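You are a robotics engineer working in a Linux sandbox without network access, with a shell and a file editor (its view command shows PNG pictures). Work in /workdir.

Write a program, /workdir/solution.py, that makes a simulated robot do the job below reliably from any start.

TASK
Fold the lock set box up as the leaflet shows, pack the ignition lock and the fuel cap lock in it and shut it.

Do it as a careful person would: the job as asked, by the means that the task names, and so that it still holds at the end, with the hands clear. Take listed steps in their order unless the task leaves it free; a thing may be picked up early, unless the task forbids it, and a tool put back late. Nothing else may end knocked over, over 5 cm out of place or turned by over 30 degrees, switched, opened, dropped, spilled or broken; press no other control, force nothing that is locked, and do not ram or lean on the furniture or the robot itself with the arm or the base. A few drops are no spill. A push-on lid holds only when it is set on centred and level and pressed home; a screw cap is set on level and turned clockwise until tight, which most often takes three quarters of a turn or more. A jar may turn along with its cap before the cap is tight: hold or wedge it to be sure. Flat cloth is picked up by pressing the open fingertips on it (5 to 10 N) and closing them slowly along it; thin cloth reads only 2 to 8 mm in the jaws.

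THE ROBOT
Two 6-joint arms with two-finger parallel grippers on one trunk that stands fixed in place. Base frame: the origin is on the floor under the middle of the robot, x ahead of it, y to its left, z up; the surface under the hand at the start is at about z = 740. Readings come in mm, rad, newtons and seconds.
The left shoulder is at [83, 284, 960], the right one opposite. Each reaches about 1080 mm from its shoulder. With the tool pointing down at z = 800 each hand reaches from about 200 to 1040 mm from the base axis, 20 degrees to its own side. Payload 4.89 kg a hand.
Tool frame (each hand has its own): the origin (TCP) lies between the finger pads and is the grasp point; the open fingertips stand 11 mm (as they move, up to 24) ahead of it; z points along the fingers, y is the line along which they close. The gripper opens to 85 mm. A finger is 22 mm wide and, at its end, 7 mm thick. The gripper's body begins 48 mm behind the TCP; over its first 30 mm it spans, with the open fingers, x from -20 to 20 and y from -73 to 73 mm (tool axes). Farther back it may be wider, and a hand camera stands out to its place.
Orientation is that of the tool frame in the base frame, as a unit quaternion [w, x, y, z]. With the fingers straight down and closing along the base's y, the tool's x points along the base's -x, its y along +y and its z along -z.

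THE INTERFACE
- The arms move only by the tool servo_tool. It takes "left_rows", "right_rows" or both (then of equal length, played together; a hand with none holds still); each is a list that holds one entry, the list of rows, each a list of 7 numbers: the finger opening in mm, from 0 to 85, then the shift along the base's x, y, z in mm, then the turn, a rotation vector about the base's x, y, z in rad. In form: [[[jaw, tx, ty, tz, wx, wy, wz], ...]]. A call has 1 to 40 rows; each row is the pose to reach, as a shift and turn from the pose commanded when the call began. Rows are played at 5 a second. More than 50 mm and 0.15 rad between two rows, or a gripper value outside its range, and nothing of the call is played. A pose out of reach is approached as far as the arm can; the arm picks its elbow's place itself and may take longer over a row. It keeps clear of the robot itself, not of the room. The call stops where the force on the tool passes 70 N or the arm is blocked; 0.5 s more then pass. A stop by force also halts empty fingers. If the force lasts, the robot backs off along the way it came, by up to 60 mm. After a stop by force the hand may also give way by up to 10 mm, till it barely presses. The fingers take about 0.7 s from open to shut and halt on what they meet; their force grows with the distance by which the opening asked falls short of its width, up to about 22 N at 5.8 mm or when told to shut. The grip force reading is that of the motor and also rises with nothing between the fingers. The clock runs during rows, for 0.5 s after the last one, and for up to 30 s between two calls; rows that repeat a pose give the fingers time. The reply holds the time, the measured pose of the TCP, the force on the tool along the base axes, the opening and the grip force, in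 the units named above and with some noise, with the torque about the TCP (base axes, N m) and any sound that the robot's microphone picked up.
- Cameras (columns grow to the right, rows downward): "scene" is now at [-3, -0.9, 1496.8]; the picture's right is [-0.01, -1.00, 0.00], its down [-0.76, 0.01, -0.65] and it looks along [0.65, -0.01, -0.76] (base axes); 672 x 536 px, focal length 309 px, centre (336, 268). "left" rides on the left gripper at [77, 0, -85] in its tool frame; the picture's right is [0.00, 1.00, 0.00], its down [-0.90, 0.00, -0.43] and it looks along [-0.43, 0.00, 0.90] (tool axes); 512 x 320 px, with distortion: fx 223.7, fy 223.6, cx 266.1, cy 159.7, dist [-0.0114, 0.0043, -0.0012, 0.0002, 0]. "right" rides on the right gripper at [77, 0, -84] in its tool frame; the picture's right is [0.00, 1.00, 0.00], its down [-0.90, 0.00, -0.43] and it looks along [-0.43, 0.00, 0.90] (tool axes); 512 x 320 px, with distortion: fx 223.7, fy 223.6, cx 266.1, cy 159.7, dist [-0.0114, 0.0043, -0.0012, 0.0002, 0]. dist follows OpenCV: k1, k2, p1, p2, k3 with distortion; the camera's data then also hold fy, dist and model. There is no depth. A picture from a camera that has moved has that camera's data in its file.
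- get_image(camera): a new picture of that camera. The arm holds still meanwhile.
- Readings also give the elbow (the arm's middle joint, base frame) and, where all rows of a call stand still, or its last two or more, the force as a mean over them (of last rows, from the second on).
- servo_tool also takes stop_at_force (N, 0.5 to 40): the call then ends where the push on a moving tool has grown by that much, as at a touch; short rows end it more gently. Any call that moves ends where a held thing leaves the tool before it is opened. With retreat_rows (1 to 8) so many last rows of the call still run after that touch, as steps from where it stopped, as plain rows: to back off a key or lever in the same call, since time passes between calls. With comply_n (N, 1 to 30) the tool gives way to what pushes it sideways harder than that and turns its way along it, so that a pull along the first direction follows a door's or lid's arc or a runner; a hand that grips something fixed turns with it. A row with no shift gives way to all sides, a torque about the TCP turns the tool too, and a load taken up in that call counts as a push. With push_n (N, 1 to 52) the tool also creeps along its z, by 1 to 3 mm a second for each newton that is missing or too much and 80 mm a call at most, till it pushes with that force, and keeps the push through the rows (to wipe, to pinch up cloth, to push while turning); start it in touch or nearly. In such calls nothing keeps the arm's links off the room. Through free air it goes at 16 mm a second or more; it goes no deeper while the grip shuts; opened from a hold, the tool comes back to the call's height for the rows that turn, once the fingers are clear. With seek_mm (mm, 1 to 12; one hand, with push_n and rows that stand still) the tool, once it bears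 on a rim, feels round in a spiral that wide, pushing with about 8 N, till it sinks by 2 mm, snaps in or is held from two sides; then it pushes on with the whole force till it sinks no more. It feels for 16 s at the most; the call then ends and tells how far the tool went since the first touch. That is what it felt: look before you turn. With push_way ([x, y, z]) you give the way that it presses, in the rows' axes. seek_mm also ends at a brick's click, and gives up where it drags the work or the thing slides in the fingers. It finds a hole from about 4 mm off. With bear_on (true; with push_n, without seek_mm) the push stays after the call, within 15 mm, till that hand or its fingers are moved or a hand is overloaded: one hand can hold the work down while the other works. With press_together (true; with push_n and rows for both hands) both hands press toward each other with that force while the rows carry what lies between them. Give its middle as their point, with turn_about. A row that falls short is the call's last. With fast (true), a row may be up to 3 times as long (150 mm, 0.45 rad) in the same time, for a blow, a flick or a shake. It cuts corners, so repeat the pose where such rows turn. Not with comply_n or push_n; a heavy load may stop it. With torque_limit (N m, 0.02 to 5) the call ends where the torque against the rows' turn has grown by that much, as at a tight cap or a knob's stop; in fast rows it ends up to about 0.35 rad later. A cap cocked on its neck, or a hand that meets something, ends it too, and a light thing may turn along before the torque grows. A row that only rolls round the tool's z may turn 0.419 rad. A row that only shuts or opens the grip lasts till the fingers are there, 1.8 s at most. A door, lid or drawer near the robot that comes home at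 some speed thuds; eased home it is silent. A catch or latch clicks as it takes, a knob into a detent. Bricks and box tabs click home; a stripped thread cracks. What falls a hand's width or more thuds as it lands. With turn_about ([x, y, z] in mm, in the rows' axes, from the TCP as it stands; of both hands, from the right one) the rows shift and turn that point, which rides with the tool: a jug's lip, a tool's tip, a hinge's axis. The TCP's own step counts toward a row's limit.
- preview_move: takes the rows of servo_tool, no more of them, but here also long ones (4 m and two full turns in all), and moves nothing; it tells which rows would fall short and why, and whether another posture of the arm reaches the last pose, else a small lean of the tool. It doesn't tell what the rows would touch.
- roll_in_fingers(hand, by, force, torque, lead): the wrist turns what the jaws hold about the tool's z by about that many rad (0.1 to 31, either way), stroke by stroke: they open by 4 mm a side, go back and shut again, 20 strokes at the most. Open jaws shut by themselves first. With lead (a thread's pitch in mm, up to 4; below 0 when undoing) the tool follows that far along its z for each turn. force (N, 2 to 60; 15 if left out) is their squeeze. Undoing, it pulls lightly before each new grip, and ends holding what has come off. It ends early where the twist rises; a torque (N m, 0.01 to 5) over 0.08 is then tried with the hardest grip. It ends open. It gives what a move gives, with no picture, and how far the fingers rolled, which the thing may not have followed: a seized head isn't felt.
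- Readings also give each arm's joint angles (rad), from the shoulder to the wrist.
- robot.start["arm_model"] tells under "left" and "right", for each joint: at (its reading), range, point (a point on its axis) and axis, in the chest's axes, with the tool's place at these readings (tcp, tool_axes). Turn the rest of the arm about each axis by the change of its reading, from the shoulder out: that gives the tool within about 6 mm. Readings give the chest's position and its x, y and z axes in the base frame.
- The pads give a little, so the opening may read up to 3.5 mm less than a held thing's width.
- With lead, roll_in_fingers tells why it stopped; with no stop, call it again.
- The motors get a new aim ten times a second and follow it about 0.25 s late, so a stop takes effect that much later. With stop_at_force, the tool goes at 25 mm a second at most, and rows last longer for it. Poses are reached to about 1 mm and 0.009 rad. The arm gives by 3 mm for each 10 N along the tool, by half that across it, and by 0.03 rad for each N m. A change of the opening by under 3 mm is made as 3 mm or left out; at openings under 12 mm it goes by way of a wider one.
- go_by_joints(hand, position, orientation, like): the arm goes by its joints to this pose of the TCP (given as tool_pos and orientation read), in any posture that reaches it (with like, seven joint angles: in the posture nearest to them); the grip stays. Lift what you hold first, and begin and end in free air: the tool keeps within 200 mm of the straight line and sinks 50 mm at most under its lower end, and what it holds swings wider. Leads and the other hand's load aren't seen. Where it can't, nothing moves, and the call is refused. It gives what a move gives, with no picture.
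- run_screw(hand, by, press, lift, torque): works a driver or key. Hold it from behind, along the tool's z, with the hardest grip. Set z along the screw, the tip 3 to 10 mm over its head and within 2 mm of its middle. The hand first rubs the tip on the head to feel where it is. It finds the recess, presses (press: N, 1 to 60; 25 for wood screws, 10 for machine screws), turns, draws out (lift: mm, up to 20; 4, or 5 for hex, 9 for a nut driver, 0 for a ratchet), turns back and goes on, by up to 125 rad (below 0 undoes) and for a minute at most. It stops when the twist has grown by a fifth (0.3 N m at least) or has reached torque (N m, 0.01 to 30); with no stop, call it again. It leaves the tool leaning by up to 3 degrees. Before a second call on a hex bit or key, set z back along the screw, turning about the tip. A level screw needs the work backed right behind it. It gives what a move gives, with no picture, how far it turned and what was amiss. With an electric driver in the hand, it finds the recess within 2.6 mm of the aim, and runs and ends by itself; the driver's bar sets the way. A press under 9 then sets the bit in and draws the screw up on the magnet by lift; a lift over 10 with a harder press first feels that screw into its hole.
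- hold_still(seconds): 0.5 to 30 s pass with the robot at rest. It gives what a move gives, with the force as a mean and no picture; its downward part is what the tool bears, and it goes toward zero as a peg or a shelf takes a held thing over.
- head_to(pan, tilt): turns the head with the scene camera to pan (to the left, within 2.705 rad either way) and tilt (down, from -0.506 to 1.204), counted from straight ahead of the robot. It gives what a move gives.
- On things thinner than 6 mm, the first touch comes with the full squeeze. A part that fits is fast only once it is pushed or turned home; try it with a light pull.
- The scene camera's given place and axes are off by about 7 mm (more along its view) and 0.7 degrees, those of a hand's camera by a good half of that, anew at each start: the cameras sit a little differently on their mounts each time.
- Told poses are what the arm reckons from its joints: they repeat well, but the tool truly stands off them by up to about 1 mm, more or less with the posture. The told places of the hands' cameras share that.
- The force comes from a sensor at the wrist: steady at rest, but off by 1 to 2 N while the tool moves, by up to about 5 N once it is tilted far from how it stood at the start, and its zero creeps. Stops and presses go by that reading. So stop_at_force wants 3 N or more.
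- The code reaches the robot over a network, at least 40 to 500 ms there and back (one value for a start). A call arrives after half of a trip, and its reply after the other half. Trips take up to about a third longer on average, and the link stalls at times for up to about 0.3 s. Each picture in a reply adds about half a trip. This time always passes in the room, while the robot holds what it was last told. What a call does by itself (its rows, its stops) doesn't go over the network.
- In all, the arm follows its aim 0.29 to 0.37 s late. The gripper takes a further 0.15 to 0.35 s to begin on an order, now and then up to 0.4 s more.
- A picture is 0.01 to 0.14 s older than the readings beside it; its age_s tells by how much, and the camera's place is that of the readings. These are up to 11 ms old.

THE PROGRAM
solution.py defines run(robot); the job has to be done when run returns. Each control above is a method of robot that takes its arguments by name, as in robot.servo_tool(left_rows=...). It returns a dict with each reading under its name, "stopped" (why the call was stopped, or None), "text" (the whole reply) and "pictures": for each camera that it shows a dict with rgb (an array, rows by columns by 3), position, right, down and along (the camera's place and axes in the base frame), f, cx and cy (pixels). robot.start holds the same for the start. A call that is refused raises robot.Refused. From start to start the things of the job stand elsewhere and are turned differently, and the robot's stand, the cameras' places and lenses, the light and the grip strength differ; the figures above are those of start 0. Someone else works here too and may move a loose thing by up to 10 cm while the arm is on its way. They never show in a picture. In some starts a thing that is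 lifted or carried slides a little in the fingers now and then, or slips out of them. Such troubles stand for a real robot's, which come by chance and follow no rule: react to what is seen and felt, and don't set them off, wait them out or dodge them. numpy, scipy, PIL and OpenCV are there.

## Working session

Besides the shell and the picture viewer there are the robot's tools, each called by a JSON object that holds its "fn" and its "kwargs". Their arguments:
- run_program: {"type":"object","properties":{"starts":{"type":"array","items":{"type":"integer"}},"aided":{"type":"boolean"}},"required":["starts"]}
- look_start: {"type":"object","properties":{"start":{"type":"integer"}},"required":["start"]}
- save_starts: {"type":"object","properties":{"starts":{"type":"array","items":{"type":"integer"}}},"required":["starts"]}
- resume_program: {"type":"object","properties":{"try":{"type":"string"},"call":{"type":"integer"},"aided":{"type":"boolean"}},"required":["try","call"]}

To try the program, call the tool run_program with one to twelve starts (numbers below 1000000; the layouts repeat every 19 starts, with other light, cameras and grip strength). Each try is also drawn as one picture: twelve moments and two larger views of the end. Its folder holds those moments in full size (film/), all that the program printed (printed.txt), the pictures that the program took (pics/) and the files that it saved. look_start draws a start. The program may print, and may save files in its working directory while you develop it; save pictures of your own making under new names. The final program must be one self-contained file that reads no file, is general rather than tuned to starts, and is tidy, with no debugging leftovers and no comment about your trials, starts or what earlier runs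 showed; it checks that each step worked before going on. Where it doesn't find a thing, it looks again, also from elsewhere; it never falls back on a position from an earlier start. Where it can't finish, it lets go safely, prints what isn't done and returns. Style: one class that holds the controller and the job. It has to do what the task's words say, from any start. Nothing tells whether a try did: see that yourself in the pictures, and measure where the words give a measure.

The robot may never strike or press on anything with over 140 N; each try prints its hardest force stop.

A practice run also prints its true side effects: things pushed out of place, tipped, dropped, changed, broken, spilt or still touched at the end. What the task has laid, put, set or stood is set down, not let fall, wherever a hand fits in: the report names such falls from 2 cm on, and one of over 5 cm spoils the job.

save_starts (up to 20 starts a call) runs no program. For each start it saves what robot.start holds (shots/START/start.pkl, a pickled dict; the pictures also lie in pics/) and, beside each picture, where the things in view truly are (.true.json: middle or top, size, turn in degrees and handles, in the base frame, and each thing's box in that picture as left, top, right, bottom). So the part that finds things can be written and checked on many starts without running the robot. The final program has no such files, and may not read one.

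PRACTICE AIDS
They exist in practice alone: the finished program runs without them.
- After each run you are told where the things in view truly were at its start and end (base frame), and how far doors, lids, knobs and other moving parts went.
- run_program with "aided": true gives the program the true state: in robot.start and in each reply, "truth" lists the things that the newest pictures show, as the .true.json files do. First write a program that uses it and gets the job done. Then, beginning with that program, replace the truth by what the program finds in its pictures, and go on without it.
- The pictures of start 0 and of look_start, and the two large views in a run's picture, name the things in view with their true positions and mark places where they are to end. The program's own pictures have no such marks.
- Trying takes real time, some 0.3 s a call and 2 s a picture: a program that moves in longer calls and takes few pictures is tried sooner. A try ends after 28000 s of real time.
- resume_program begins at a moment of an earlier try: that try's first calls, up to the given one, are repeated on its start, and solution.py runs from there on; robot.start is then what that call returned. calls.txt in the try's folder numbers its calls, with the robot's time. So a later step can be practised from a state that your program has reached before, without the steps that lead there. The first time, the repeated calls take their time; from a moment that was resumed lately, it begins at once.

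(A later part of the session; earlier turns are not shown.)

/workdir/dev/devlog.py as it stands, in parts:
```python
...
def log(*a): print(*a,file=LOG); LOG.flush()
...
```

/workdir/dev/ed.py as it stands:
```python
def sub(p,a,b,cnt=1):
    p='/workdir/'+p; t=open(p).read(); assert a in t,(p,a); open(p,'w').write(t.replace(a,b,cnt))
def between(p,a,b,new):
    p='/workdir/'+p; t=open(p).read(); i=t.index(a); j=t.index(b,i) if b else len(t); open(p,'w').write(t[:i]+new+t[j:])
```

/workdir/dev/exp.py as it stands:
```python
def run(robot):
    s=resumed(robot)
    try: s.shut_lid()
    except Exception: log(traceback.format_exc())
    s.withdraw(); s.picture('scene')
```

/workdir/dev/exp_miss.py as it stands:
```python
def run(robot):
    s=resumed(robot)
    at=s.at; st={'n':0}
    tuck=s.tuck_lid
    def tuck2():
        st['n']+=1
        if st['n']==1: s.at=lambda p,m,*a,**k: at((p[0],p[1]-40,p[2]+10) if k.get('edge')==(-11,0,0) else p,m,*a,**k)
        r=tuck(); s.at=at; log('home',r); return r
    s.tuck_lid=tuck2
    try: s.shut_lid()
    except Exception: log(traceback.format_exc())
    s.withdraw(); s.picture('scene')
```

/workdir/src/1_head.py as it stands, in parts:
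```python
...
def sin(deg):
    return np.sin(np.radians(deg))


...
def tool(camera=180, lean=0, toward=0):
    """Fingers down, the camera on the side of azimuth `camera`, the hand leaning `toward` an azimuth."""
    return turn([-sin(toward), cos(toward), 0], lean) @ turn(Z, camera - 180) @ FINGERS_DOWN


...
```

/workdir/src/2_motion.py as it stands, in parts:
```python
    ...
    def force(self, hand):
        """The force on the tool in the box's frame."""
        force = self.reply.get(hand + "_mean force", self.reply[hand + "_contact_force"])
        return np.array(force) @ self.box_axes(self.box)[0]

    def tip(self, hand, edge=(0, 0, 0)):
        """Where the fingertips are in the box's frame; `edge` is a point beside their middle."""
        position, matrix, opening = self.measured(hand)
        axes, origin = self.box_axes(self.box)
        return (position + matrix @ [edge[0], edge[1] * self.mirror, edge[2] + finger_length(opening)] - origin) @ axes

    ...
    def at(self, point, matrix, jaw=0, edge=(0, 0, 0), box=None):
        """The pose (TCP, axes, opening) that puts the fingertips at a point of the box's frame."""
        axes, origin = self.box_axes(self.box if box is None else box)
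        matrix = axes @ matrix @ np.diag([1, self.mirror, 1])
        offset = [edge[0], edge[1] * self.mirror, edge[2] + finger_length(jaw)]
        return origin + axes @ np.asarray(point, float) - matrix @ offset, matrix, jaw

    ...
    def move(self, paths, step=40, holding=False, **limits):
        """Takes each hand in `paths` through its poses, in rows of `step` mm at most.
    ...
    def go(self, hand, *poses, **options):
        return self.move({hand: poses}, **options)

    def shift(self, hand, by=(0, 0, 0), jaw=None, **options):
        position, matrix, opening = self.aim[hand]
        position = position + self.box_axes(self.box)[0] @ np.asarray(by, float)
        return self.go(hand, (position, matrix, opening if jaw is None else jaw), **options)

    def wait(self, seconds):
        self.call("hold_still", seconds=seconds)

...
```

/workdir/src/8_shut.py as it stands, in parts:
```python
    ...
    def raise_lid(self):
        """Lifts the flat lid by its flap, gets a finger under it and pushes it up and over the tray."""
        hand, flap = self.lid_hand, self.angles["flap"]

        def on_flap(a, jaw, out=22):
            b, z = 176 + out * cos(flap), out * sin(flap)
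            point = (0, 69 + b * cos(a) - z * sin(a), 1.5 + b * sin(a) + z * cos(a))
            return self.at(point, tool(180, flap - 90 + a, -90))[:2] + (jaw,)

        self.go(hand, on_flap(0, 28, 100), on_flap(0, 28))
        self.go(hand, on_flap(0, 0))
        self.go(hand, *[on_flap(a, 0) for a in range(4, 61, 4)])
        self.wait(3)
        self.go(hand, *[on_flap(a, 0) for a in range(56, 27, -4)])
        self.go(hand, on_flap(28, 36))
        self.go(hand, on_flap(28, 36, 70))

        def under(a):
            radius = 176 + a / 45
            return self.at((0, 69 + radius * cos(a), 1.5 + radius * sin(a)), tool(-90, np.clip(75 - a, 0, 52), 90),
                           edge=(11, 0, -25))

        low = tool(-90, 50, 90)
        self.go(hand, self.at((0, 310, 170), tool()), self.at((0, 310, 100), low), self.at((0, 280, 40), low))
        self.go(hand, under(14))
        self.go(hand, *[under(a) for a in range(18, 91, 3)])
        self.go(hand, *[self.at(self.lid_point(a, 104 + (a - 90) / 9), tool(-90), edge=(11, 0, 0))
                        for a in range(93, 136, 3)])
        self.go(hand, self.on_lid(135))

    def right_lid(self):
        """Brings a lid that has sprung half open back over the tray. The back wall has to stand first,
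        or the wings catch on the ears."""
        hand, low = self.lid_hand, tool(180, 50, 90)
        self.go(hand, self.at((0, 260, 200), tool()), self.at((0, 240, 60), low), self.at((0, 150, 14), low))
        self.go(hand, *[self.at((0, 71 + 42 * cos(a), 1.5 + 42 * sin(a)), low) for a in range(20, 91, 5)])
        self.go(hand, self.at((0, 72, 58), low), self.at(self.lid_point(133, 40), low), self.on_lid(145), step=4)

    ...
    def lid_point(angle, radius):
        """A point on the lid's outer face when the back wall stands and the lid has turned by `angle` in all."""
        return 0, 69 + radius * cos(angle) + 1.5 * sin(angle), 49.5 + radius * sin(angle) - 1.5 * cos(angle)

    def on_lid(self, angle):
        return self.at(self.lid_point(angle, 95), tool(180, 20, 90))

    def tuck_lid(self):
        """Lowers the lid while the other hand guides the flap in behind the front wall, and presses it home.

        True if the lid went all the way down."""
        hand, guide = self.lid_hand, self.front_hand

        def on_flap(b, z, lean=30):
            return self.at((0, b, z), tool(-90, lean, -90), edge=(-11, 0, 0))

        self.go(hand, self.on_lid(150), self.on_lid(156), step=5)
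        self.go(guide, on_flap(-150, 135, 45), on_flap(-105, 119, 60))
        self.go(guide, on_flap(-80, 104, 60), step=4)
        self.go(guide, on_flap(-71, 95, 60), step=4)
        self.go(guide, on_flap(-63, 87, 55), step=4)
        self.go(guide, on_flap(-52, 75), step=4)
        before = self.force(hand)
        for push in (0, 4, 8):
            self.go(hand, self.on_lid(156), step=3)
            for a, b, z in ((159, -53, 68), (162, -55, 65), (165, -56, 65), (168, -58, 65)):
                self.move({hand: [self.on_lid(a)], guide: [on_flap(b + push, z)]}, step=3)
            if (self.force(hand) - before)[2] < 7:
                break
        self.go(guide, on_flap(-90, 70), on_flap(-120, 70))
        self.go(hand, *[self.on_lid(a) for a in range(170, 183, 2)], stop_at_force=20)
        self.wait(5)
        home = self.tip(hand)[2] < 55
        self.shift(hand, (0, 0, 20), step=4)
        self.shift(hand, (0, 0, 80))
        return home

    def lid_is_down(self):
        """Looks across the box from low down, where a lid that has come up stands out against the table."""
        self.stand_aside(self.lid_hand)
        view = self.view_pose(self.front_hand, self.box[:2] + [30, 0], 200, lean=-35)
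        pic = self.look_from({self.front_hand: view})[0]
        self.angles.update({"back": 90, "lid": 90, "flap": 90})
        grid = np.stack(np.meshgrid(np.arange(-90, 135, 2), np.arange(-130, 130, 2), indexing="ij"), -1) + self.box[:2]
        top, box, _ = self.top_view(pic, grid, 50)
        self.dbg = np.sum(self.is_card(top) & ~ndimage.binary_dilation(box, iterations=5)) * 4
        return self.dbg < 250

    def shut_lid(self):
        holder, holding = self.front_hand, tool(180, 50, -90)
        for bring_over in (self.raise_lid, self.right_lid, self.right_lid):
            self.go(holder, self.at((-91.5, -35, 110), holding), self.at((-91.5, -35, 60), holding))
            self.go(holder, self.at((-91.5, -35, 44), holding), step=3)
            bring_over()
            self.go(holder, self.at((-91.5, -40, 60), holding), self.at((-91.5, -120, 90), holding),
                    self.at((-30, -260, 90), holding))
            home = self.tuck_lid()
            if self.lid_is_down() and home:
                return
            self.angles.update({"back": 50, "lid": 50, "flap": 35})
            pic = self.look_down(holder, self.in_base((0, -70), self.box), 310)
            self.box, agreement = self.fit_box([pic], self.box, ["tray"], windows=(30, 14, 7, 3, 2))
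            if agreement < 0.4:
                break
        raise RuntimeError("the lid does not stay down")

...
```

```bash
cd /workdir; ./lg "Lf|Rf|Lb|Rb|Ls|Rs|F|T|I|Lw|Rw" | cut -c1-170 | sed -n '15,46p'
```

```text
14 raise_lid:1169<shut_lid F[-89.8 -35.5 53.5]f[-1 0 24]w0 box(-1.1,-1.4,-0.0) B=90 Fl=49 Lid=43
15 raise_lid:1171<shut_lid L[0.6 3.6 117.6]f[0 2 0]w0 F[-89.8 -35.5 53.5]f[-1 -1 24]w0 box(-1.1,-1.7,-0.1) B=90 Fl=49 Lid=44
16 shut_lid:1236 L[1.5 3.5 117.2]f[-1 1 0]w0 F[-30.2 -261.1 90.8]f[-1 0 1]w0 box(-1.0,-1.9,-0.1) B=90 Fl=49 Lid=44
17 tuck_lid:1198<shut_lid L[0.2 -16.8 89.1]f[0 0 0]w0 F[-30.4 -260.7 90.6]f[0 0 1]w0 box(-1.0,-1.9,-0.1) B=90 Fl=49 Lid=65
18 tuck_lid:1199<shut_lid L[0.2 -16.4 88.7]f[-1 1 0]w0 F[0.7 -110.8 109.9]f[0 -1 2]w0 box(-1.0,-1.9,-0.1) B=90 Fl=49 Lid=65
19 tuck_lid:1200<shut_lid L[0.3 -16.4 88.8]f[0 0 0]w0 F[0. -85.8 94.2]f[-1 -1 3]w0 box(-1.0,-1.9,-0.1) B=90 Fl=49 Lid=65
20 tuck_lid:1201<shut_lid L[0.4 -16.6 89. ]f[0 2 0]w0 F[0.4 -77.3 85.9]f[0 -3 2]w0 box(-1.0,-1.9,-0.1) B=90 Fl=63 Lid=65
21 tuck_lid:1202<shut_lid L[0.3 -16.9 88.5]f[0 0 -1]w0 F[0.4 -69.8 78.7]f[-1 -2 3]w0 box(-1.0,-1.9,-0.1) B=85 Fl=69 Lid=72
22 tuck_lid:1203<shut_lid L[0.4 -16.9 88.5]f[0 1 -1]w0 F[0.1 -63.3 70.4]f[-1 -3 2]w0 box(-0.8,8.7,-0.8) B=85 Fl=68 Lid=76
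23 tuck_lid:1206<shut_lid L[0.2 -17.9 88.3]f[0 0 -1]w0 F[0.2 -62.5 69.9]f[0 -3 2]w0 box(-0.8,9.5,-0.6) B=85 Fl=68 Lid=76
24 tuck_lid:1208<shut_lid L[0.2 -20.1 83.7]f[0 1 0]w0 F[0.2 -63.7 63.5]f[0 -2 2]w0 box(-0.8,9.9,-0.6) B=86 Fl=68 Lid=78
25 tuck_lid:1208<shut_lid L[0.3 -21. 79.9]f[0 1 -1]w0 F[0.3 -65.2 60.3]f[0 -1 2]w0 box(-0.8,9.9,-0.6) B=86 Fl=64 Lid=80
26 tuck_lid:1208<shut_lid L[0.5 -22.9 75.5]f[0 1 0]w0 F[0.1 -66.4 59.3]f[0 -1 1]w0 box(-0.8,9.9,-0.6) B=86 Fl=59 Lid=81
27 tuck_lid:1208<shut_lid L[0.3 -24. 71. ]f[-1 0 1]w0 F[0.2 -68.2 59.6]f[0 0 1]w0 box(-0.8,9.9,-0.6) B=87 Fl=49 Lid=82
28 tuck_lid:1211<shut_lid L[0.3 -24. 70.5]f[0 1 0]w0 F[0.3 -130.2 65. ]f[0 0 0]w0 box(-0.8,9.9,-0.6) B=88 Fl=49 Lid=82
29 tuck_lid:1212<shut_lid L[0.1 -26.6 54.6]f[-4 1 15]w0 F[-0.1 -130.2 65. ]f[0 0 1]w0 box(-0.8,9.9,-0.6) B=89 Fl=7 Lid=89
30 tuck_lid:1213<shut_lid L[0.3 -27. 54.5]f[-3 1 14]w0 F[-0.1 -130.2 65. ]f[0 0 1]w0 box(-0.8,9.9,-0.6) B=90 Fl=7 Lid=88
31 tuck_lid:1215<shut_lid L[0.3 -26. 67.3]f[0 0 -1]w0 F[0.2 -130.2 64.7]f[0 0 1]w0 box(-0.6,9.9,-0.6) B=89 Fl=23 Lid=82
32 tuck_lid:1216<shut_lid F[0.2 -130.2 64.7]f[0 0 0]w0 box(-0.6,9.9,-0.6) B=77 Fl=25 Lid=59
33 stand_aside:258<lid_is_down F[0.1 -130. 65. ]f[0 0 1]w0 box(-0.6,10.0,-0.6) Fl=26 Lid=53
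34 look_from:271<lid_is_down box(-0.5,9.8,-0.8) B=51 Fl=26 Lid=53
35 look_from:272<lid_is_down PIC right box(-0.5,9.8,-0.8) B=51 Fl=26 Lid=53 ign[682 -56 760] fue[756 -54 759]
   # lid_is_down False 10444 
36 stand_aside:258<look_down box(-0.5,9.8,-0.8) B=51 Fl=26 Lid=53
37 look_from:271<look_down box(-0.6,10.0,-0.6) Fl=26 Lid=52
38 look_from:272<look_down PIC right box(-0.6,10.0,-0.6) Fl=26 Lid=52 ign[682 -56 760] fue[756 -54 759]
   # fit_box [[713.6, -56.2, 0.1], 0.98]  
39 shut_lid:1233 F[-91.3 -35.6 60. ]f[-1 0 2]w0 box(-1.0,-0.6,-0.4) B=51 Fl=26 Lid=52
40 shut_lid:1234 F[-90.3 -35.8 53.6]f[-4 0 24]w0 box(-1.0,-0.6,-0.4) B=51 Fl=26 Lid=52
41 right_lid:1177<shut_lid L[-0.7 149.3 13.5]f[-1 0 -1]w0 F[-89.9 -35.8 53.6]f[-2 0 24]w0 box(-1.0,-0.7,-0.6) B=51 Lid=52
42 right_lid:1178<shut_lid L[-0.6 71.4 43.6]f[0 4 -2]w0 F[-89.8 -35.8 53.6]f[-2 1 24]w0 box(-1.0,-0.7,-0.6) B=90 Fl=26 Lid=52
43 right_lid:1179<shut_lid L[-1. -8. 105.3]f[0 0 -1]w0 F[-89.7 -35.9 53.6]f[-1 1 24]w0 box(-1.0,-0.7,-0.6) B=83 Fl=27 Lid=64
```

```bash
cd /workdir; for d in runs/03[3-6]_*; do n=$(grep -n -m1 "tuck_lid" $d/log.txt | cut -d: -f1); [ -z "$n" ] && continue; python3 - $d <<'EOF'
import sys,re
L=[l for l in open(sys.argv[1]+'/log.txt') if ' tuck_lid' in l]
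def g(l):
    f=re.search(r' L\[[^\]]*\]f\[([^\]]*)\]',l); b=re.search(r'box\(([^)]*)\)',l).group(1).split(',')[1]
    a=dict(re.findall(r' (B|Fl|Lid)=(-?\d+)',l))
    return f"{a.get('Fl')}/{a.get('Lid')}/{f.group(1).split()[2] if f else '-'}N/{b}"
print(sys.argv[1][5:], ' | '.join(g(l) for l in L[2:4]+L[5:-3]))
EOF
done
```

```text
033_start0 48/65/1N/-1.8 | 106/60/13N/-2.8 | 108/63/16N/-3.6 | 111/71/4N/-3.6 | 111/73/5N/-3.6 | 103/78/5N/-3.6 | 96/79/2N/-3.6 | 86/93/3N/-3.6
033_start1 44/65/2N/-1.9 | 104/60/15N/-2.5 | 106/63/17N/-3.1 | 109/72/4N/-3.3 | 109/74/5N/-3.3 | 103/78/5N/-3.3 | 94/80/3N/-3.3 | 85/94/5N/-3.3
033_start2 44/65/2N/-1.2 | 107/66/2N/-1.2 | 107/69/3N/-1.2 | 105/72/4N/-1.2 | 102/75/4N/-1.2 | 95/80/3N/-1.2 | 94/80/2N/-1.2 | 85/95/3N/-1.2
033_start4 48/65/2N/-0.4 | 108/65/2N/-1.4 | 107/69/3N/-1.4 | 104/72/3N/-1.4 | 100/75/4N/-1.4 | 94/80/3N/-1.4 | 94/81/3N/-1.4 | 85/95/3N/-1.4
035_start3 50/65/1N/-2.8 | 112/65/3N/-2.8 | 112/68/3N/-2.8 | 110/71/3N/-2.8 | 109/74/5N/-2.8 | 105/77/4N/-2.8 | 97/78/2N/-2.8 | 87/93/2N/-2.8
035_start5 49/65/1N/-1.5 | 104/60/12N/-1.9 | 106/63/13N/-2.3 | 109/71/2N/-2.9 | 108/74/3N/-2.9 | 101/77/4N/-2.9 | 96/79/1N/-2.9 | 86/94/1N/-2.9
035_start6 48/65/1N/-1.7 | 105/60/14N/-2.5 | 107/63/14N/-3.1 | 112/71/2N/-3.1 | 111/73/4N/-3.1 | 104/77/5N/-3.1 | 96/78/2N/-3.1 | 88/93/2N/-3.1
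035_start7 45/65/1N/-0.5 | 103/60/15N/-1.3 | 104/63/16N/-1.9 | 106/72/3N/-1.9 | 100/76/3N/-1.9 | 94/80/4N/-1.9 | 94/81/3N/-1.9 | 85/95/4N/-1.9
035_start8 51/65/2N/-3.1 | 112/65/4N/-3.5 | 112/68/4N/-3.5 | 109/72/5N/-3.5 | 108/75/5N/-3.5 | 102/78/6N/-3.5 | 96/79/2N/-3.5 | 87/93/4N/-3.5
035_start9 41/66/2N/0.7 | 101/61/14N/-0.3 | 104/64/15N/-0.5 | 103/66/18N/-1.1 | 102/75/4N/-1.1 | 95/79/3N/-1.1 | 94/81/2N/-1.1 | 85/95/3N/-1.1
036_start10 50/65/1N/-0.8 | 108/66/2N/-0.8 | 109/68/2N/-0.8 | 107/71/3N/-0.8 | 105/74/4N/-0.8 | 96/78/4N/-0.8 | 95/79/2N/-0.8 | 86/94/2N/-0.8
036_start11 44/66/0N/0.2 | 106/67/1N/0.0 | 106/71/1N/0.0 | 103/73/2N/0.0 | 98/76/2N/0.0 | 92/82/2N/0.0 | 92/82/1N/0.0 | 85/95/3N/0.0
036_start12 51/65/2N/-2.3 | 106/68/2N/-2.9 | 106/71/3N/-2.9 | 103/75/3N/-2.9 | 100/78/4N/-2.9 | 93/81/4N/-2.7 | 93/82/3N/-2.7 | 85/95/4N/-2.7
036_start14 45/65/0N/-0.3 | 101/60/13N/-1.3 | 102/63/15N/-1.5 | 101/65/16N/-1.5 | 99/76/2N/-1.7 | 94/80/1N/-1.7 | 93/81/1N/-1.7 | 85/94/1N/-1.7
036_start15 48/65/1N/-2.5 | 108/60/13N/-3.6 | 110/63/14N/-4.5 | 113/70/3N/-4.7 | 113/74/4N/-4.7 | 110/77/5N/-4.5 | 97/78/2N/-4.7 | 87/93/3N/-4.7
036_start16 44/65/1N/0.6 | 100/60/15N/0.0 | 101/63/16N/-0.4 | 99/65/20N/-0.6 | 98/66/26N/-0.6 | 94/68/32N/-0.6 | 93/81/0N/-0.6 | 93/79/0N/5.4 | 93/79/0N/5.4 | 93/80/2N/5.4 | 92/82/2N/5.4 | 92/82/2N/5.4 | 85/95/3N/5.4
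036_start17 48/65/3N/-1.8 | 110/65/4N/-1.8 | 109/69/5N/-1.8 | 107/72/5N/-1.8 | 104/75/6N/-1.8 | 97/78/6N/-1.8 | 95/80/4N/-1.8 | 86/94/4N/-1.8
036_start18 45/66/0N/0.7 | 101/61/15N/0.7 | 102/64/15N/0.3 | 102/73/2N/-0.3 | 96/77/3N/-0.3 | 92/82/2N/-0.3 | 92/82/2N/-0.3 | 85/95/2N/-0.3
```

```bash
cd /workdir; for d in runs/03[3-6]_*; do m=$(grep "measure_angle.*flap" $d/log.txt | awk '{print $3}' | tr '\n' ' '); t=$(grep -m1 raise_lid $d/log.txt | grep -o "Fl=[0-9]*"); t2=$(grep -m1 tuck_lid $d/log.txt | grep -o "Fl=[0-9]*"); echo -n "${d:9} $m $t $t2; "; done
```

```text
start0 48  Fl=51 Fl=48; start1 45  Fl=49 Fl=44; start2 45  Fl=51 Fl=44; start3 54   ; start4 48  Fl=50 Fl=48; start5   ; start3   ; start3 54  Fl=50 Fl=50; start5 51  Fl=49 Fl=49; start6 48  Fl=51 Fl=48; start7 45  Fl=51 Fl=45; start8 51  Fl=51 Fl=51; start9 42  Fl=50 Fl=41; start10 51  Fl=51 Fl=50; start11 45  Fl=51 Fl=44; start12 54  Fl=52 Fl=51; start13   ; start14 45  Fl=52 Fl=45; start15 48  Fl=52 Fl=48; start16 45  Fl=50 Fl=44; start17 48  Fl=51 Fl=48; start18 45  Fl=51 Fl=45; 
```

```bash
cd /workdir; cat > /tmp/e.py <<'EOF'
exec(open('/workdir/dev/ed.py').read())
p='src/8_shut.py'
between(p,'        def on_flap(b, z, lean=30):','        before = self.force(hand)','''        def on_flap(b, z):
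            return self.at((0, b, z), tool(-90, 30, -90), edge=(-11, 0, 0))

        self.go(hand, self.on_lid(150), self.on_lid(156), step=5)
        # The finger's side meets the flap's edge from below. That jams the lid against the other hand, which
        # keeps the box from sliding.
        catch = 99 + 39.5 * sin(155 + self.angles["flap"])
        self.go(guide, on_flap(-150, catch + 6), on_flap(-100, catch))
        self.go(guide, on_flap(-80, catch), on_flap(-59, 57 + catch / 4.4), on_flap(-50, 74), step=4)
''')
sub(p,'((159, -53, 68), (162, -55, 65), (165, -56, 65), (168, -58, 65))','((159, -51, 68), (162, -53, 65), (165, -55, 65), (168, -58, 65))')
sub(p,'"flap": 35})','"flap": 27})')
EOF
python3 /tmp/e.py; cp dev/exp.py dev/exp_plain.py; cp dev/exp_miss.py dev/exp.py; ./rx 035_start5 241
```

```text
1372 solution.py
```

{"fn": "resume_program", "kwargs": {"try": "035_start5", "call": 241, "aided": true}}

```text
start 5: the program ran to its end; ended at 661 s after 62 calls; force stops 0; side effects: none; picture: runs/045_start5/film.png
truly, at the start (base frame, mm): lock set box middle [702.0, 6.0, 741.0], turned 27.0 degrees; ignition lock middle [724.0, -413.0, 757.0], turned 21.0 degrees; lock set box inside top [701.0, 8.0, 743.0], turned 27.0 degrees; fuel cap lock middle [917.0, 188.0, 756.0], turned -107.0 degrees; lock set box lid flap middle [582.0, 242.0, 741.0], turned to 0.0 degrees (shut 90.0, open 0.0); lock set box lid middle [620.0, 168.0, 741.0], turned to -0.0 degrees (shut 90.0, open 0.0); lock set box left lid wing middle [525.0, 123.0, 741.0], turned to 0.0 degrees (shut 90.0, open 0.0); lock set box right lid wing middle [712.0, 218.0, 741.0], turned to 0.0 degrees (shut 90.0, open 0.0); lock set box back wall middle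 [660.0, 90.0, 741.0], turned to -0.0 degrees (shut 90.0, open 0.0); lock set box left back ear middle [557.0, 37.0, 741.0], turned to 0.0 degrees (shut 90.0, open 0.0); lock set box right back ear middle [763.0, 141.0, 741.0], turned to 0.0 degrees (shut 90.0, open 0.0); lock set box left front ear middle [642.0, -131.0, 741.0], turned to -0.0 degrees (shut 90.0, open 0.0); lock set box left side middle [599.0, -46.0, 741.0], turned to 0.0 degrees (shut 90.0, open 0.0); lock set box inner wall middle [769.0, -125.0, 741.0], turned to -0.0 degrees (shut 90.0, open 0.0); lock set box wall top middle [757.0, -101.0, 741.0], turned to -0.0 degrees (shut 90.0, open 0.0); lock set box right side middle [805.0, 59.0, 741.0], turned to 0.0 degrees (shut 90.0, open 0.0)
truly, at the end (base frame, mm): lock set box middle [711.0, -32.0, 741.0], turned 1.0 degrees; ignition lock middle [680.0, -33.0, 760.0], turned 52.0 degrees; lock set box inside top [711.0, -30.0, 743.0], turned 1.0 degrees; fuel cap lock middle [754.0, -29.0, 759.0], turned -107.0 degrees
truly, parts that move: lock set box lid flap turns from 90 (shut) to 0 (open) degrees: 0 at the start, -13.4 to 50.6 on the way, 7.9 at the end; lock set box lid turns from 90 (shut) to 0 (open) degrees: -0 at the start, -0.1 to 90.8 on the way, 54.5 at the end; lock set box left lid wing turns from 90 (shut) to 0 (open) degrees: 0 at the start, 0 to 96.4 on the way, 95.7 at the end; lock set box right lid wing turns from 90 (shut) to 0 (open) degrees: 0 at the start, 0 to 95.9 on the way, 94.5 at the end; lock set box back wall turns from 90 (shut) to 0 (open) degrees: -0 at the start, -0 to 90.5 on the way, 51.5 at the end; lock set box left back ear turns from 90 (shut) to 0 (open) degrees: 0 at the start, 0 to 90 on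 the way, 87.4 at the end; lock set box right back ear turns from 90 (shut) to 0 (open) degrees: 0 at the start, 0 to 90.1 on the way, 86.4 at the end; lock set box left front ear turns from 90 (shut) to 0 (open) degrees: -0 at the start, -0 to 89.6 on the way, 89.6 at the end
```

```bash
cd /workdir; ./lg "Lf|Rf|Lb|Rb|Ls|Rs|F|T|I|Lw|Rw" | cut -c1-150 | sed -n '38,66p'
```

```text
35 look_from:272<look_down PIC right box(-0.8,-2.0,0.1) Fl=27 Lid=50 ign[681 -68 760] fue[756 -65 759]
   # fit_box [[713.5, -67.2, 0.5], 0.96]  
36 shut_lid:1233 F[-91.3 -35.8 60.4]f[-1 0 2]w0 box(-1.1,-1.6,-0.2) B=49 Fl=27 Lid=50
37 shut_lid:1234 F[-90.3 -35.8 53.5]f[-2 0 24]w0 box(-1.1,-1.6,-0.2) B=49 Fl=27 Lid=50
38 right_lid:1177<shut_lid L[-0.7 150.1 13. ]f[-2 0 -1]w0 F[-90. -35.9 53.5]f[-3 -2 25]w0 box(-1.1,-1.7,-0.3) B=49 Lid=50
39 right_lid:1178<shut_lid L[-0.2 71.6 42.8]f[0 2 -1]w0 F[-89.8 -35.9 53.5]f[-3 0 25]w0 box(-0.9,-1.7,-0.3) B=89 Fl=27 Lid=50
40 right_lid:1179<shut_lid L[0. -8.2 105.4]f[0 1 -1]w0 F[-89.9 -36.2 53.7]f[-2 1 25]w0 box(-0.9,-1.7,-0.3) B=83 Fl=27 Lid=64
41 shut_lid:1236 L[0. -8.1 104.4]f[-1 1 -1]w0 F[-30. -260.9 91.2]f[-1 0 1]w0 box(-0.9,-1.9,-0.3) B=83 Fl=27 Lid=64
42 tuck_lid:1198<tuck2 L[-0.2 -17.3 88.4]f[0 0 -1]w0 F[-30.1 -260.4 90.8]f[-1 -1 2]w0 box(-0.9,-1.8,-0.4) B=85 Fl=27 Lid=72
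43 tuck_lid:1202<tuck2 L[-0.2 -17.3 88.4]f[0 0 -1]w0 F[0.7 -110.1 91.9]f[0 -1 0]w0 box(-0.9,-1.8,-0.4) B=85 Fl=27 Lid=72
44 tuck_lid:1203<tuck2 L[-0.1 -16.7 89.2]f[0 3 1]w0 F[0.3 -60.7 68.6]f[0 -4 1]w0 box(-1.8,35.2,0.7) B=86 Fl=32 Lid=77
45 tuck_lid:1206<tuck2 L[-0.1 -16.7 89. ]f[0 3 1]w0 F[0.3 -60.6 68.5]f[-1 -4 1]w0 box(-1.8,35.2,0.7) B=86 Fl=32 Lid=77
46 tuck_lid:1208<tuck2 L[0.1 -18.9 84.6]f[0 2 1]w0 F[0.4 -61.9 62.8]f[-1 -4 1]w0 box(-1.8,35.2,0.7) B=86 Fl=31 Lid=79
47 tuck_lid:1208<tuck2 L[-0. -20.5 79.7]f[-1 3 1]w0 F[0.5 -63.8 59.4]f[0 -3 1]w0 box(-1.8,35.2,0.7) B=86 Fl=26 Lid=81
48 tuck_lid:1208<tuck2 L[0.2 -22. 75.6]f[-1 2 1]w0 F[0.3 -65.9 58.7]f[0 -3 1]w0 box(-2.0,35.4,0.6) B=86 Fl=19 Lid=83
49 tuck_lid:1208<tuck2 L[-0.1 -23.5 70.2]f[0 1 0]w0 F[0.6 -68.7 60.1]f[-1 -1 0]w0 box(-2.2,35.6,0.4) B=87 Fl=12 Lid=85
50 tuck_lid:1211<tuck2 L[-0. -23.8 70.1]f[0 0 -1]w0 F[-0.3 -129.6 65.1]f[0 0 0]w0 box(-2.2,35.6,0.4) B=87 Fl=24 Lid=85
51 tuck_lid:1212<tuck2 L[0.3 -25.5 54.6]f[-4 2 15]w0 F[-0.6 -129.7 65.5]f[0 0 0]w0 box(-2.0,35.6,0.4) B=88 Fl=-6 Lid=90
52 tuck_lid:1213<tuck2 L[0.5 -25.8 53.9]f[-4 2 14]w0 F[-0.6 -129.7 65.4]f[0 0 0]w0 box(-1.8,35.2,0.7) B=88 Fl=-13 Lid=91
53 tuck_lid:1215<tuck2 L[-0.2 -25.7 66.6]f[0 0 -1]w0 F[-0.3 -129.9 65.1]f[0 0 0]w0 box(-1.8,35.2,0.7) B=88 Fl=5 Lid=86
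54 tuck_lid:1216<tuck2 F[-0.3 -129.8 65.1]f[0 0 0]w0 box(-1.8,35.2,0.7) B=82 Fl=7 Lid=62
home True
55 stand_aside:258<lid_is_down F[-0. -129.7 64.8]f[0 0 1]w0 box(-1.8,35.2,0.8) Fl=8 Lid=54
56 look_from:271<lid_is_down box(-1.8,35.2,0.7) B=52 Fl=8 Lid=54
57 look_from:272<lid_is_down PIC right box(-1.8,35.2,0.7) B=52 Fl=8 Lid=54 ign[680 -33 760] fue[754 -29 759]
   # lid_is_down False 9596 
58 stand_aside:258<look_down box(-1.8,35.2,0.7) B=52 Fl=8 Lid=54
59 look_from:271<look_down box(-1.8,35.2,0.8) Fl=8 Lid=54
60 look_from:272<look_down PIC right box(-1.8,35.2,0.8) Fl=8 Lid=54 ign[680 -33 760] fue[754 -29 759]
```

```bash
cd /workdir; cp src/8_shut.py dev/8_shut_onefinger.py; cat > /tmp/e.py <<'EOF'
exec(open('/workdir/dev/ed.py').read())
p='src/8_shut.py'
sub(p,'''        self.go(hand, self.on_lid(135))
''','''        self.go(hand, self.on_lid(135, 95))
''')
sub(p,'self.on_lid(145), step=4)','self.on_lid(143, 76), step=4)')
between(p,'    def on_lid(self, angle):','    def lid_is_down(self):','''    def on_lid(self, angle, radius, jaw=0):
        """The pose with the tip of the finger nearer the flap on the lid."""
        return self.at(self.lid_point(angle, radius), tool(180, 20, 90), jaw, edge=(0, -jaw / 2, 0))

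    def tuck_lid(self):
        """Lowers the lid while the other hand guides the flap in behind the front wall, and presses it home.

        One finger bears on the lid, and the other backs the box against the guide's push. True if the lid
        went all the way down."""
        hand, guide = self.lid_hand, self.front_hand

        def astride(angle, gap=0):
            return self.at((0, 71.5 + gap, 41), tool(180, 0.943 * (187.3 - angle), 90), 85, edge=(0, 42.5, 0))

        def on_flap(b, z):
            return self.at((0, b, z), tool(-90, 30, -90), edge=(-11, 0, 0))

        self.go(hand, *[self.on_lid(150, 76, jaw) for jaw in (0, 14, 28, 42, 54, 64, 72, 79, 85)], step=4)
        self.go(hand, astride(153, 9), astride(156), step=4)
        catch = 99 + 39.5 * sin(155 + self.angles["flap"])
        self.go(guide, on_flap(-150, catch + 6), on_flap(-100, catch))
        before = self.force(hand)
        self.go(guide, on_flap(-80, catch), on_flap(-59, 57 + catch / 4.4), on_flap(-50, 74), step=4)
        for push in (0, 4, 8):
            self.go(hand, astride(156), step=3)
            for a, b, z in ((159, -51, 68), (162, -53, 65), (165, -55, 65), (168, -58, 65)):
                self.move({hand: [astride(a)], guide: [on_flap(b + push, z)]}, step=3)
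            if (self.force(hand) - before)[2] < 15:
                break
        self.go(guide, on_flap(-90, 70), on_flap(-120, 70))
        self.go(hand, *[astride(a) for a in range(170, 185, 2)], stop_at_force=20)
        self.wait(5)
        home = self.tip(hand, (0, -42.5, 0))[2] < 55
        self.shift(hand, (0, 6, 20), step=4)
        self.shift(hand, (0, 0, 80))
        return home

''')
EOF
python3 /tmp/e.py; ./rx 035_start5 241
```

```text
1376 solution.py
```

{"fn": "resume_program", "kwargs": {"try": "035_start5", "call": 241, "aided": true}}

```text
start 5: the program ran to its end; ended at 731 s after 87 calls; force stops 0; side effects: none; picture: runs/046_start5/film.png
truly, at the start (base frame, mm): lock set box middle [702.0, 6.0, 741.0], turned 27.0 degrees; ignition lock middle [724.0, -413.0, 757.0], turned 21.0 degrees; lock set box inside top [701.0, 8.0, 743.0], turned 27.0 degrees; fuel cap lock middle [917.0, 188.0, 756.0], turned -107.0 degrees; lock set box lid flap middle [582.0, 242.0, 741.0], turned to 0.0 degrees (shut 90.0, open 0.0); lock set box lid middle [620.0, 168.0, 741.0], turned to -0.0 degrees (shut 90.0, open 0.0); lock set box left lid wing middle [525.0, 123.0, 741.0], turned to 0.0 degrees (shut 90.0, open 0.0); lock set box right lid wing middle [712.0, 218.0, 741.0], turned to 0.0 degrees (shut 90.0, open 0.0); lock set box back wall middle [660.0, 90.0, 741.0], turned to -0.0 degrees (shut 90.0, open 0.0); lock set box left back ear middle [557.0, 37.0, 741.0], turned to 0.0 degrees (shut 90.0, open 0.0); lock set box right back ear middle [763.0, 141.0, 741.0], turned to 0.0 degrees (shut 90.0, open 0.0); lock set box left front ear middle [642.0, -131.0, 741.0], turned to -0.0 degrees (shut 90.0, open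 0.0); lock set box left side middle [599.0, -46.0, 741.0], turned to 0.0 degrees (shut 90.0, open 0.0); lock set box inner wall middle [769.0, -125.0, 741.0], turned to -0.0 degrees (shut 90.0, open 0.0); lock set box wall top middle [757.0, -101.0, 741.0], turned to -0.0 degrees (shut 90.0, open 0.0); lock set box right side middle [805.0, 59.0, 741.0], turned to 0.0 degrees (shut 90.0, open 0.0)
truly, at the end (base frame, mm): lock set box middle [714.0, -67.0, 741.0], turned 0.0 degrees; ignition lock middle [682.0, -64.0, 760.0], turned 49.0 degrees; lock set box inside top [714.0, -65.0, 743.0], turned 0.0 degrees; fuel cap lock middle [757.0, -63.0, 759.0], turned -108.0 degrees
truly, parts that move: lock set box lid flap turns from 90 (shut) to 0 (open) degrees: 0 at the start, 0 to 101.8 on the way, 84.8 at the end; lock set box lid turns from 90 (shut) to 0 (open) degrees: -0 at the start, -0.1 to 94.8 on the way, 94.8 at the end; lock set box left lid wing turns from 90 (shut) to 0 (open) degrees: 0 at the start, 0 to 96.4 on the way, 96.1 at the end; lock set box right lid wing turns from 90 (shut) to 0 (open) degrees: 0 at the start, 0 to 95.9 on the way, 94.5 at the end; lock set box back wall turns from 90 (shut) to 0 (open) degrees: -0 at the start, -0 to 90.5 on the way, 87.5 at the end; lock set box left back ear turns from 90 (shut) to 0 (open) degrees: 0 at the start, 0 to 90 on the way, 89.5 at the end; lock set box right back ear turns from 90 (shut) to 0 (open) degrees: 0 at the start, 0 to 90 on the way, 89.5 at the end; lock set box left front ear turns from 90 (shut) to 0 (open) degrees: -0 at the start, -0 to 89.6 on the way, 89.6 at the end
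```

```bash
cd /workdir; ./lg "Lf|Rf|Lb|Rb|Ls|Rs|F|T|I|Lw|Rw" | cut -c1-150 | sed -n '17,21p;27,32p;41,66p'
```

```text
16 shut_lid:1240 L[-0.4 3. 116.3]f[-1 2 0]w0 F[-29.4 -260.2 90.9]f[0 0 1]w0 box(-1.6,-2.1,0.1) B=90 Fl=49 Lid=45
17 tuck_lid:1203<tuck2 L[0.8 43.5 73.3]f[-1 1 1]w85 F[-29.5 -260.5 90.6]f[0 -1 2]w0 box(-1.4,-2.1,-0.1) B=90 Fl=49 Lid=60
18 tuck_lid:1204<tuck2 L[0.4 34.8 60.5]f[-1 2 0]w85 F[-29.5 -260.6 90.6]f[0 -1 2]w0 box(-1.4,-2.5,-0.1) B=90 Fl=49 Lid=65
19 tuck_lid:1206<tuck2 L[0.2 34.5 60.5]f[-1 1 0]w85 F[0.4 -149.8 86.5]f[0 -1 1]w0 box(-1.4,-2.5,-0.1) B=90 Fl=49 Lid=65
20 tuck_lid:1208<tuck2 L[0.3 34.5 60.9]f[-1 0 0]w85 F[0.2 -100.2 78.9]f[0 -1 1]w0 box(-1.2,-2.3,-0.3) B=90 Fl=49 Lid=65
26 tuck_lid:1215<tuck2 L[0.1 30.7 53.9]f[0 1 0]w85 F[-0.4 -170.3 75.5]f[0 0 1]w0 box(-1.4,-2.5,-0.1) B=90 Fl=49 Lid=77
27 tuck_lid:1216<tuck2 L[0.6 26.9 48.2]f[-2 -1 12]w87 F[-0.7 -170.1 75.4]f[0 0 0]w0 box(-1.4,-2.5,-0.1) B=89 Fl=9 Lid=89
28 tuck_lid:1217<tuck2 L[0.7 27.1 48.1]f[-1 -1 11]w87 F[-0.6 -170. 75.4]f[0 0 0]w0 box(-1.0,-2.3,-0.3) B=89 Fl=8 Lid=89
29 tuck_lid:1219<tuck2 L[0. 34.3 61.7]f[1 0 -1]w85 F[-0.4 -170.1 75.1]f[0 0 1]w0 box(-1.0,-2.3,-0.3) B=87 Fl=25 Lid=83
30 tuck_lid:1220<tuck2 F[-0.4 -170.1 75.1]f[0 0 1]w0 box(-1.2,-2.3,-0.3) B=75 Fl=26 Lid=58
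home True
37 shut_lid:1237 F[-91.3 -35.8 59.9]f[0 0 2]w0 box(-1.0,-1.6,-0.5) B=49 Fl=26 Lid=50
38 shut_lid:1238 F[-90.3 -35.8 53.4]f[-4 0 24]w0 box(-1.0,-1.6,-0.5) B=49 Fl=26 Lid=50
39 right_lid:1177<shut_lid L[0.2 150.6 13.1]f[-1 0 -2]w0 F[-89.9 -35.8 53.4]f[0 0 24]w0 box(-0.9,-1.5,-0.3) B=49 Lid=50
40 right_lid:1178<shut_lid L[0.1 72.3 43.3]f[0 2 -1]w0 F[-89.9 -35.7 53.4]f[-2 -2 24]w0 box(-0.9,-1.5,-0.3) B=88 Fl=26 Lid=50
41 right_lid:1179<shut_lid L[0.4 8.7 96.2]f[-1 1 -1]w0 F[-89.9 -35.9 53.4]f[1 0 24]w0 box(-0.9,-1.5,-0.3) B=82 Fl=26 Lid=63
42 shut_lid:1240 L[0.7 8.7 95.8]f[-1 1 -1]w0 F[-30.1 -261. 90.1]f[0 0 1]w0 box(-0.8,-1.8,-0.2) B=82 Fl=26 Lid=63
43 tuck_lid:1203<tuck2 L[0.8 43.5 74.1]f[-1 0 0]w85 F[-29.6 -260.5 90.3]f[0 0 1]w0 box(-0.8,-1.8,-0.2) B=84 Fl=26 Lid=68
44 tuck_lid:1204<tuck2 L[0.7 34.1 60.8]f[-1 1 -1]w85 F[-29.7 -260.6 90.3]f[0 0 1]w0 box(-0.8,-1.8,-0.2) B=85 Fl=26 Lid=72
45 tuck_lid:1206<tuck2 L[0.7 34.1 61. ]f[-1 0 -1]w85 F[0.8 -110.6 92.5]f[0 0 0]w0 box(-0.8,-1.8,-0.2) B=85 Fl=26 Lid=72
46 tuck_lid:1208<tuck2 L[0.8 34.5 61. ]f[0 2 -1]w85 F[0.4 -60. 69. ]f[-1 -2 1]w0 box(-0.6,0.4,-0.1) B=87 Fl=40 Lid=83
47 tuck_lid:1210<tuck2 L[0.8 34.4 61. ]f[-1 2 -1]w85 F[0.4 -60. 69.1]f[0 -2 1]w0 box(-0.6,0.4,-0.1) B=87 Fl=40 Lid=83
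48 tuck_lid:1212<tuck2 L[0.4 33. 59.4]f[-1 1 -1]w85 F[0.4 -60.9 63.3]f[0 -1 1]w0 box(-0.6,0.4,-0.1) B=88 Fl=37 Lid=85
49 tuck_lid:1212<tuck2 L[0.7 32.5 57. ]f[-1 0 -1]w85 F[0.4 -63. 60.1]f[0 -1 2]w0 box(-0.6,0.4,-0.1) B=88 Fl=37 Lid=86
50 tuck_lid:1212<tuck2 L[0.7 31.5 55.8]f[0 0 -1]w85 F[0. -65. 60.4]f[0 -1 1]w0 box(-0.6,0.4,-0.1) B=88 Fl=37 Lid=85
51 tuck_lid:1212<tuck2 L[0.9 30.9 53.6]f[0 1 -1]w85 F[0.2 -68.4 59.8]f[0 0 1]w0 box(-0.6,0.4,-0.1) B=88 Fl=37 Lid=85
52 tuck_lid:1215<tuck2 L[0.8 30.8 54.1]f[-1 1 -1]w85 F[0.4 -130.6 65.5]f[0 0 1]w0 box(-0.6,0.4,-0.4) B=88 Fl=36 Lid=80
53 tuck_lid:1216<tuck2 L[0.9 27.4 49.1]f[-3 2 11]w86 F[-0.4 -129.9 65. ]f[0 0 0]w0 box(-0.6,0.4,-0.4) B=90 Fl=8 Lid=88
54 tuck_lid:1217<tuck2 L[1.1 27.2 49.1]f[-2 1 11]w86 F[-0.4 -129.9 64.9]f[0 0 1]w0 box(-0.4,0.4,-0.5) B=90 Fl=8 Lid=88
55 tuck_lid:1219<tuck2 L[0.5 34.3 62.8]f[0 0 -1]w85 F[-0.1 -129.9 64.7]f[0 0 1]w0 box(-0.4,0.4,-0.5) B=86 Fl=24 Lid=84
56 tuck_lid:1220<tuck2 F[-0.1 -129.9 64.6]f[0 0 0]w0 box(-0.2,0.4,-0.5) B=75 Fl=25 Lid=58
home True
57 stand_aside:258<lid_is_down F[0. -129.9 64.7]f[0 0 0]w0 box(-0.5,0.5,-0.5) Fl=25 Lid=53
58 look_from:271<lid_is_down box(-0.3,0.4,-0.5) B=50 Fl=25 Lid=51
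59 look_from:272<lid_is_down PIC right box(-0.3,0.4,-0.5) B=50 Fl=25 Lid=51 ign[681 -64 760] fue[756 -63 759]
   # lid_is_down False 10656 
60 stand_aside:258<look_down box(-0.3,0.4,-0.5) B=50 Fl=25 Lid=51
```

```bash
cd /workdir; ./lg "Lf|Rf|Lb|Rb|Ls|Rs|F|T|I|Lw|Rw" | cut -c1-150 | sed -n '73,90p'
```

```text
66 right_lid:1178<shut_lid L[0.2 71.3 43.2]f[-1 2 -2]w0 F[-89.7 -35.3 53.5]f[-2 1 24]w0 box(-1.8,-1.6,-0.5) B=90 Fl=25 Lid=51
67 right_lid:1179<shut_lid L[-0.1 8.9 96.7]f[0 1 -1]w0 F[-89.9 -35.8 53.4]f[-2 1 24]w0 box(-1.8,-1.6,-0.5) B=82 Fl=25 Lid=63
68 shut_lid:1240 L[0.4 8.9 96.5]f[-1 1 -1]w0 F[-29.8 -260.5 90.6]f[-1 1 1]w0 box(-1.7,-1.8,-0.3) B=82 Fl=25 Lid=63
69 tuck_lid:1203<tuck2 L[0.6 43.3 74. ]f[0 0 0]w85 F[-29.9 -260.5 90.6]f[-1 1 2]w0 box(-1.7,-1.8,-0.3) B=84 Fl=25 Lid=68
70 tuck_lid:1204<tuck2 L[0.3 34.4 61. ]f[0 1 -1]w85 F[-29.9 -260.5 90.6]f[-1 0 2]w0 box(-1.7,-1.8,-0.3) B=85 Fl=25 Lid=72
71 tuck_lid:1206<tuck2 L[0.1 34.3 61.1]f[-1 0 -1]w85 F[0. -109.7 92.8]f[0 -1 1]w0 box(-1.7,-1.8,-0.3) B=85 Fl=25 Lid=72
72 tuck_lid:1208<tuck2 L[0.9 36. 66.5]f[-4 7 9]w86 F[0.6 -62.2 65.8]f[1 -7 -1]w0 box(-1.9,0.4,-0.5) B=85 Fl=100 Lid=67
73 tuck_lid:1210<tuck2 L[0.9 35.9 66.5]f[-4 7 9]w86 F[0.6 -62.1 65.7]f[2 -7 -1]w0 box(-1.9,0.1,-0.5) B=85 Fl=100 Lid=67
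74 tuck_lid:1212<tuck2 L[0.8 34.2 65.2]f[-1 6 9]w86 F[0.7 -62.7 60.1]f[1 -5 0]w0 box(-1.2,-0.6,-0.9) B=86 Fl=102 Lid=69
75 tuck_lid:1212<tuck2 L[0.8 32.7 58.7]f[-2 4 2]w86 F[0. -63.9 59.6]f[1 -3 1]w0 box(-1.2,-0.6,-0.9) B=86 Fl=99 Lid=76
76 tuck_lid:1212<tuck2 L[0.8 32. 56.8]f[0 4 2]w86 F[-0. -65.5 58.9]f[0 -3 1]w0 box(-1.6,-0.6,-0.9) B=86 Fl=95 Lid=78
77 tuck_lid:1212<tuck2 L[0.6 31.1 54.7]f[0 2 1]w86 F[0.2 -68. 60.1]f[1 0 0]w0 box(-1.2,-0.6,-0.1) B=86 Fl=93 Lid=81
78 tuck_lid:1215<tuck2 L[0.6 31. 54.2]f[0 2 1]w86 F[0. -130. 64.9]f[0 0 0]w0 box(-1.3,-0.8,-0.4) B=86 Fl=93 Lid=81
79 tuck_lid:1216<tuck2 L[0.6 27.6 43.9]f[0 0 3]w86 F[-0. -130.2 65.1]f[0 1 0]w0 box(-1.3,-1.6,-0.4) B=88 Fl=85 Lid=95
80 tuck_lid:1217<tuck2 L[0.6 27.6 43.8]f[0 0 3]w86 F[-0. -130.2 65.2]f[0 1 0]w0 box(-1.3,-1.6,-0.4) B=88 Fl=85 Lid=95
81 tuck_lid:1219<tuck2 L[0.2 34.1 62.7]f[0 0 -2]w85 F[0.1 -130.2 65.1]f[0 0 1]w0 box(-1.3,-1.6,-0.4) B=88 Fl=85 Lid=95
82 tuck_lid:1220<tuck2 F[0.2 -130.2 65. ]f[0 1 0]w0 box(-1.2,-1.6,-0.1) B=88 Fl=85 Lid=95
home True
```

```bash
cd /workdir; cat > /tmp/e.py <<'EOF'
exec(open('/workdir/dev/ed.py').read())
p='src/8_shut.py'
sub(p,'tool(-90, 30, -90), edge','tool(-90, 14, -90), edge')
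between(p,'        catch = 99','        self.go(guide, on_flap(-90, 70)','''        # The guide's side has to meet the flap's edge: a push on the flap's face would only lower the lid.
        catch = 93 + 39.5 * sin(155 + self.angles["flap"])
        self.go(guide, on_flap(-150, catch + 10), on_flap(-100, catch))
        before = self.force(hand)
        self.go(guide, on_flap(-82, catch), on_flap(-60, 52 + catch / 4), step=4)
        self.go(guide, on_flap(-51, 68), step=4)
        for push in (0, 4, 8):
            self.go(hand, astride(156), step=3)
            for a, b, z in ((159, -51, 65), (162, -53, 62), (165, -55, 61), (168, -58, 61)):
                self.move({hand: [astride(a)], guide: [on_flap(b + push, z)]}, step=3)
            if (self.force(hand) - before)[2] < 10:
                break
''')
EOF
python3 /tmp/e.py; ./rx 035_start5 241
```

```text
1378 solution.py
```

{"fn": "resume_program", "kwargs": {"try": "035_start5", "call": 241, "aided": true}}

```text
start 5: the program ran to its end; ended at 670 s after 63 calls; force stops 0; side effects: none; picture: runs/047_start5/film.png
truly, at the start (base frame, mm): lock set box middle [702.0, 6.0, 741.0], turned 27.0 degrees; ignition lock middle [724.0, -413.0, 757.0], turned 21.0 degrees; lock set box inside top [701.0, 8.0, 743.0], turned 27.0 degrees; fuel cap lock middle [917.0, 188.0, 756.0], turned -107.0 degrees; lock set box lid flap middle [582.0, 242.0, 741.0], turned to 0.0 degrees (shut 90.0, open 0.0); lock set box lid middle [620.0, 168.0, 741.0], turned to -0.0 degrees (shut 90.0, open 0.0); lock set box left lid wing middle [525.0, 123.0, 741.0], turned to 0.0 degrees (shut 90.0, open 0.0); lock set box right lid wing middle [712.0, 218.0, 741.0], turned to 0.0 degrees (shut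 90.0, open 0.0); lock set box back wall middle [660.0, 90.0, 741.0], turned to -0.0 degrees (shut 90.0, open 0.0); lock set box left back ear middle [557.0, 37.0, 741.0], turned to 0.0 degrees (shut 90.0, open 0.0); lock set box right back ear middle [763.0, 141.0, 741.0], turned to 0.0 degrees (shut 90.0, open 0.0); lock set box left front ear middle [642.0, -131.0, 741.0], turned to -0.0 degrees (shut 90.0, open 0.0); lock set box left side middle [599.0, -46.0, 741.0], turned to 0.0 degrees (shut 90.0, open 0.0); lock set box inner wall middle [769.0, -125.0, 741.0], turned to -0.0 degrees (shut 90.0, open 0.0); lock set box wall top middle [757.0, -101.0, 741.0], turned to -0.0 degrees (shut 90.0, open 0.0); lock set box right side middle [805.0, 59.0, 741.0], turned to 0.0 degrees (shut 90.0, open 0.0)
truly, at the end (base frame, mm): lock set box middle [713.0, -69.0, 741.0], turned 0.0 degrees; ignition lock middle [682.0, -66.0, 760.0], turned 50.0 degrees; lock set box inside top [713.0, -67.0, 743.0], turned 0.0 degrees; fuel cap lock middle [756.0, -65.0, 759.0], turned -107.0 degrees
truly, parts that move: lock set box lid flap turns from 90 (shut) to 0 (open) degrees: 0 at the start, 0 to 103.8 on the way, 84.8 at the end; lock set box lid turns from 90 (shut) to 0 (open) degrees: -0 at the start, -0.1 to 94.8 on the way, 94.8 at the end; lock set box left lid wing turns from 90 (shut) to 0 (open) degrees: 0 at the start, 0 to 96.4 on the way, 96 at the end; lock set box right lid wing turns from 90 (shut) to 0 (open) degrees: 0 at the start, 0 to 95.9 on the way, 94.8 at the end; lock set box back wall turns from 90 (shut) to 0 (open) degrees: -0 at the start, -0 to 90.5 on the way, 87.6 at the end; lock set box left back ear turns from 90 (shut) to 0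 (open) degrees: 0 at the start, 0 to 90 on the way, 89.4 at the end; lock set box right back ear turns from 90 (shut) to 0 (open) degrees: 0 at the start, 0 to 90.2 on the way, 89.6 at the end; lock set box left front ear turns from 90 (shut) to 0 (open) degrees: -0 at the start, -0 to 89.6 on the way, 89.6 at the end
```

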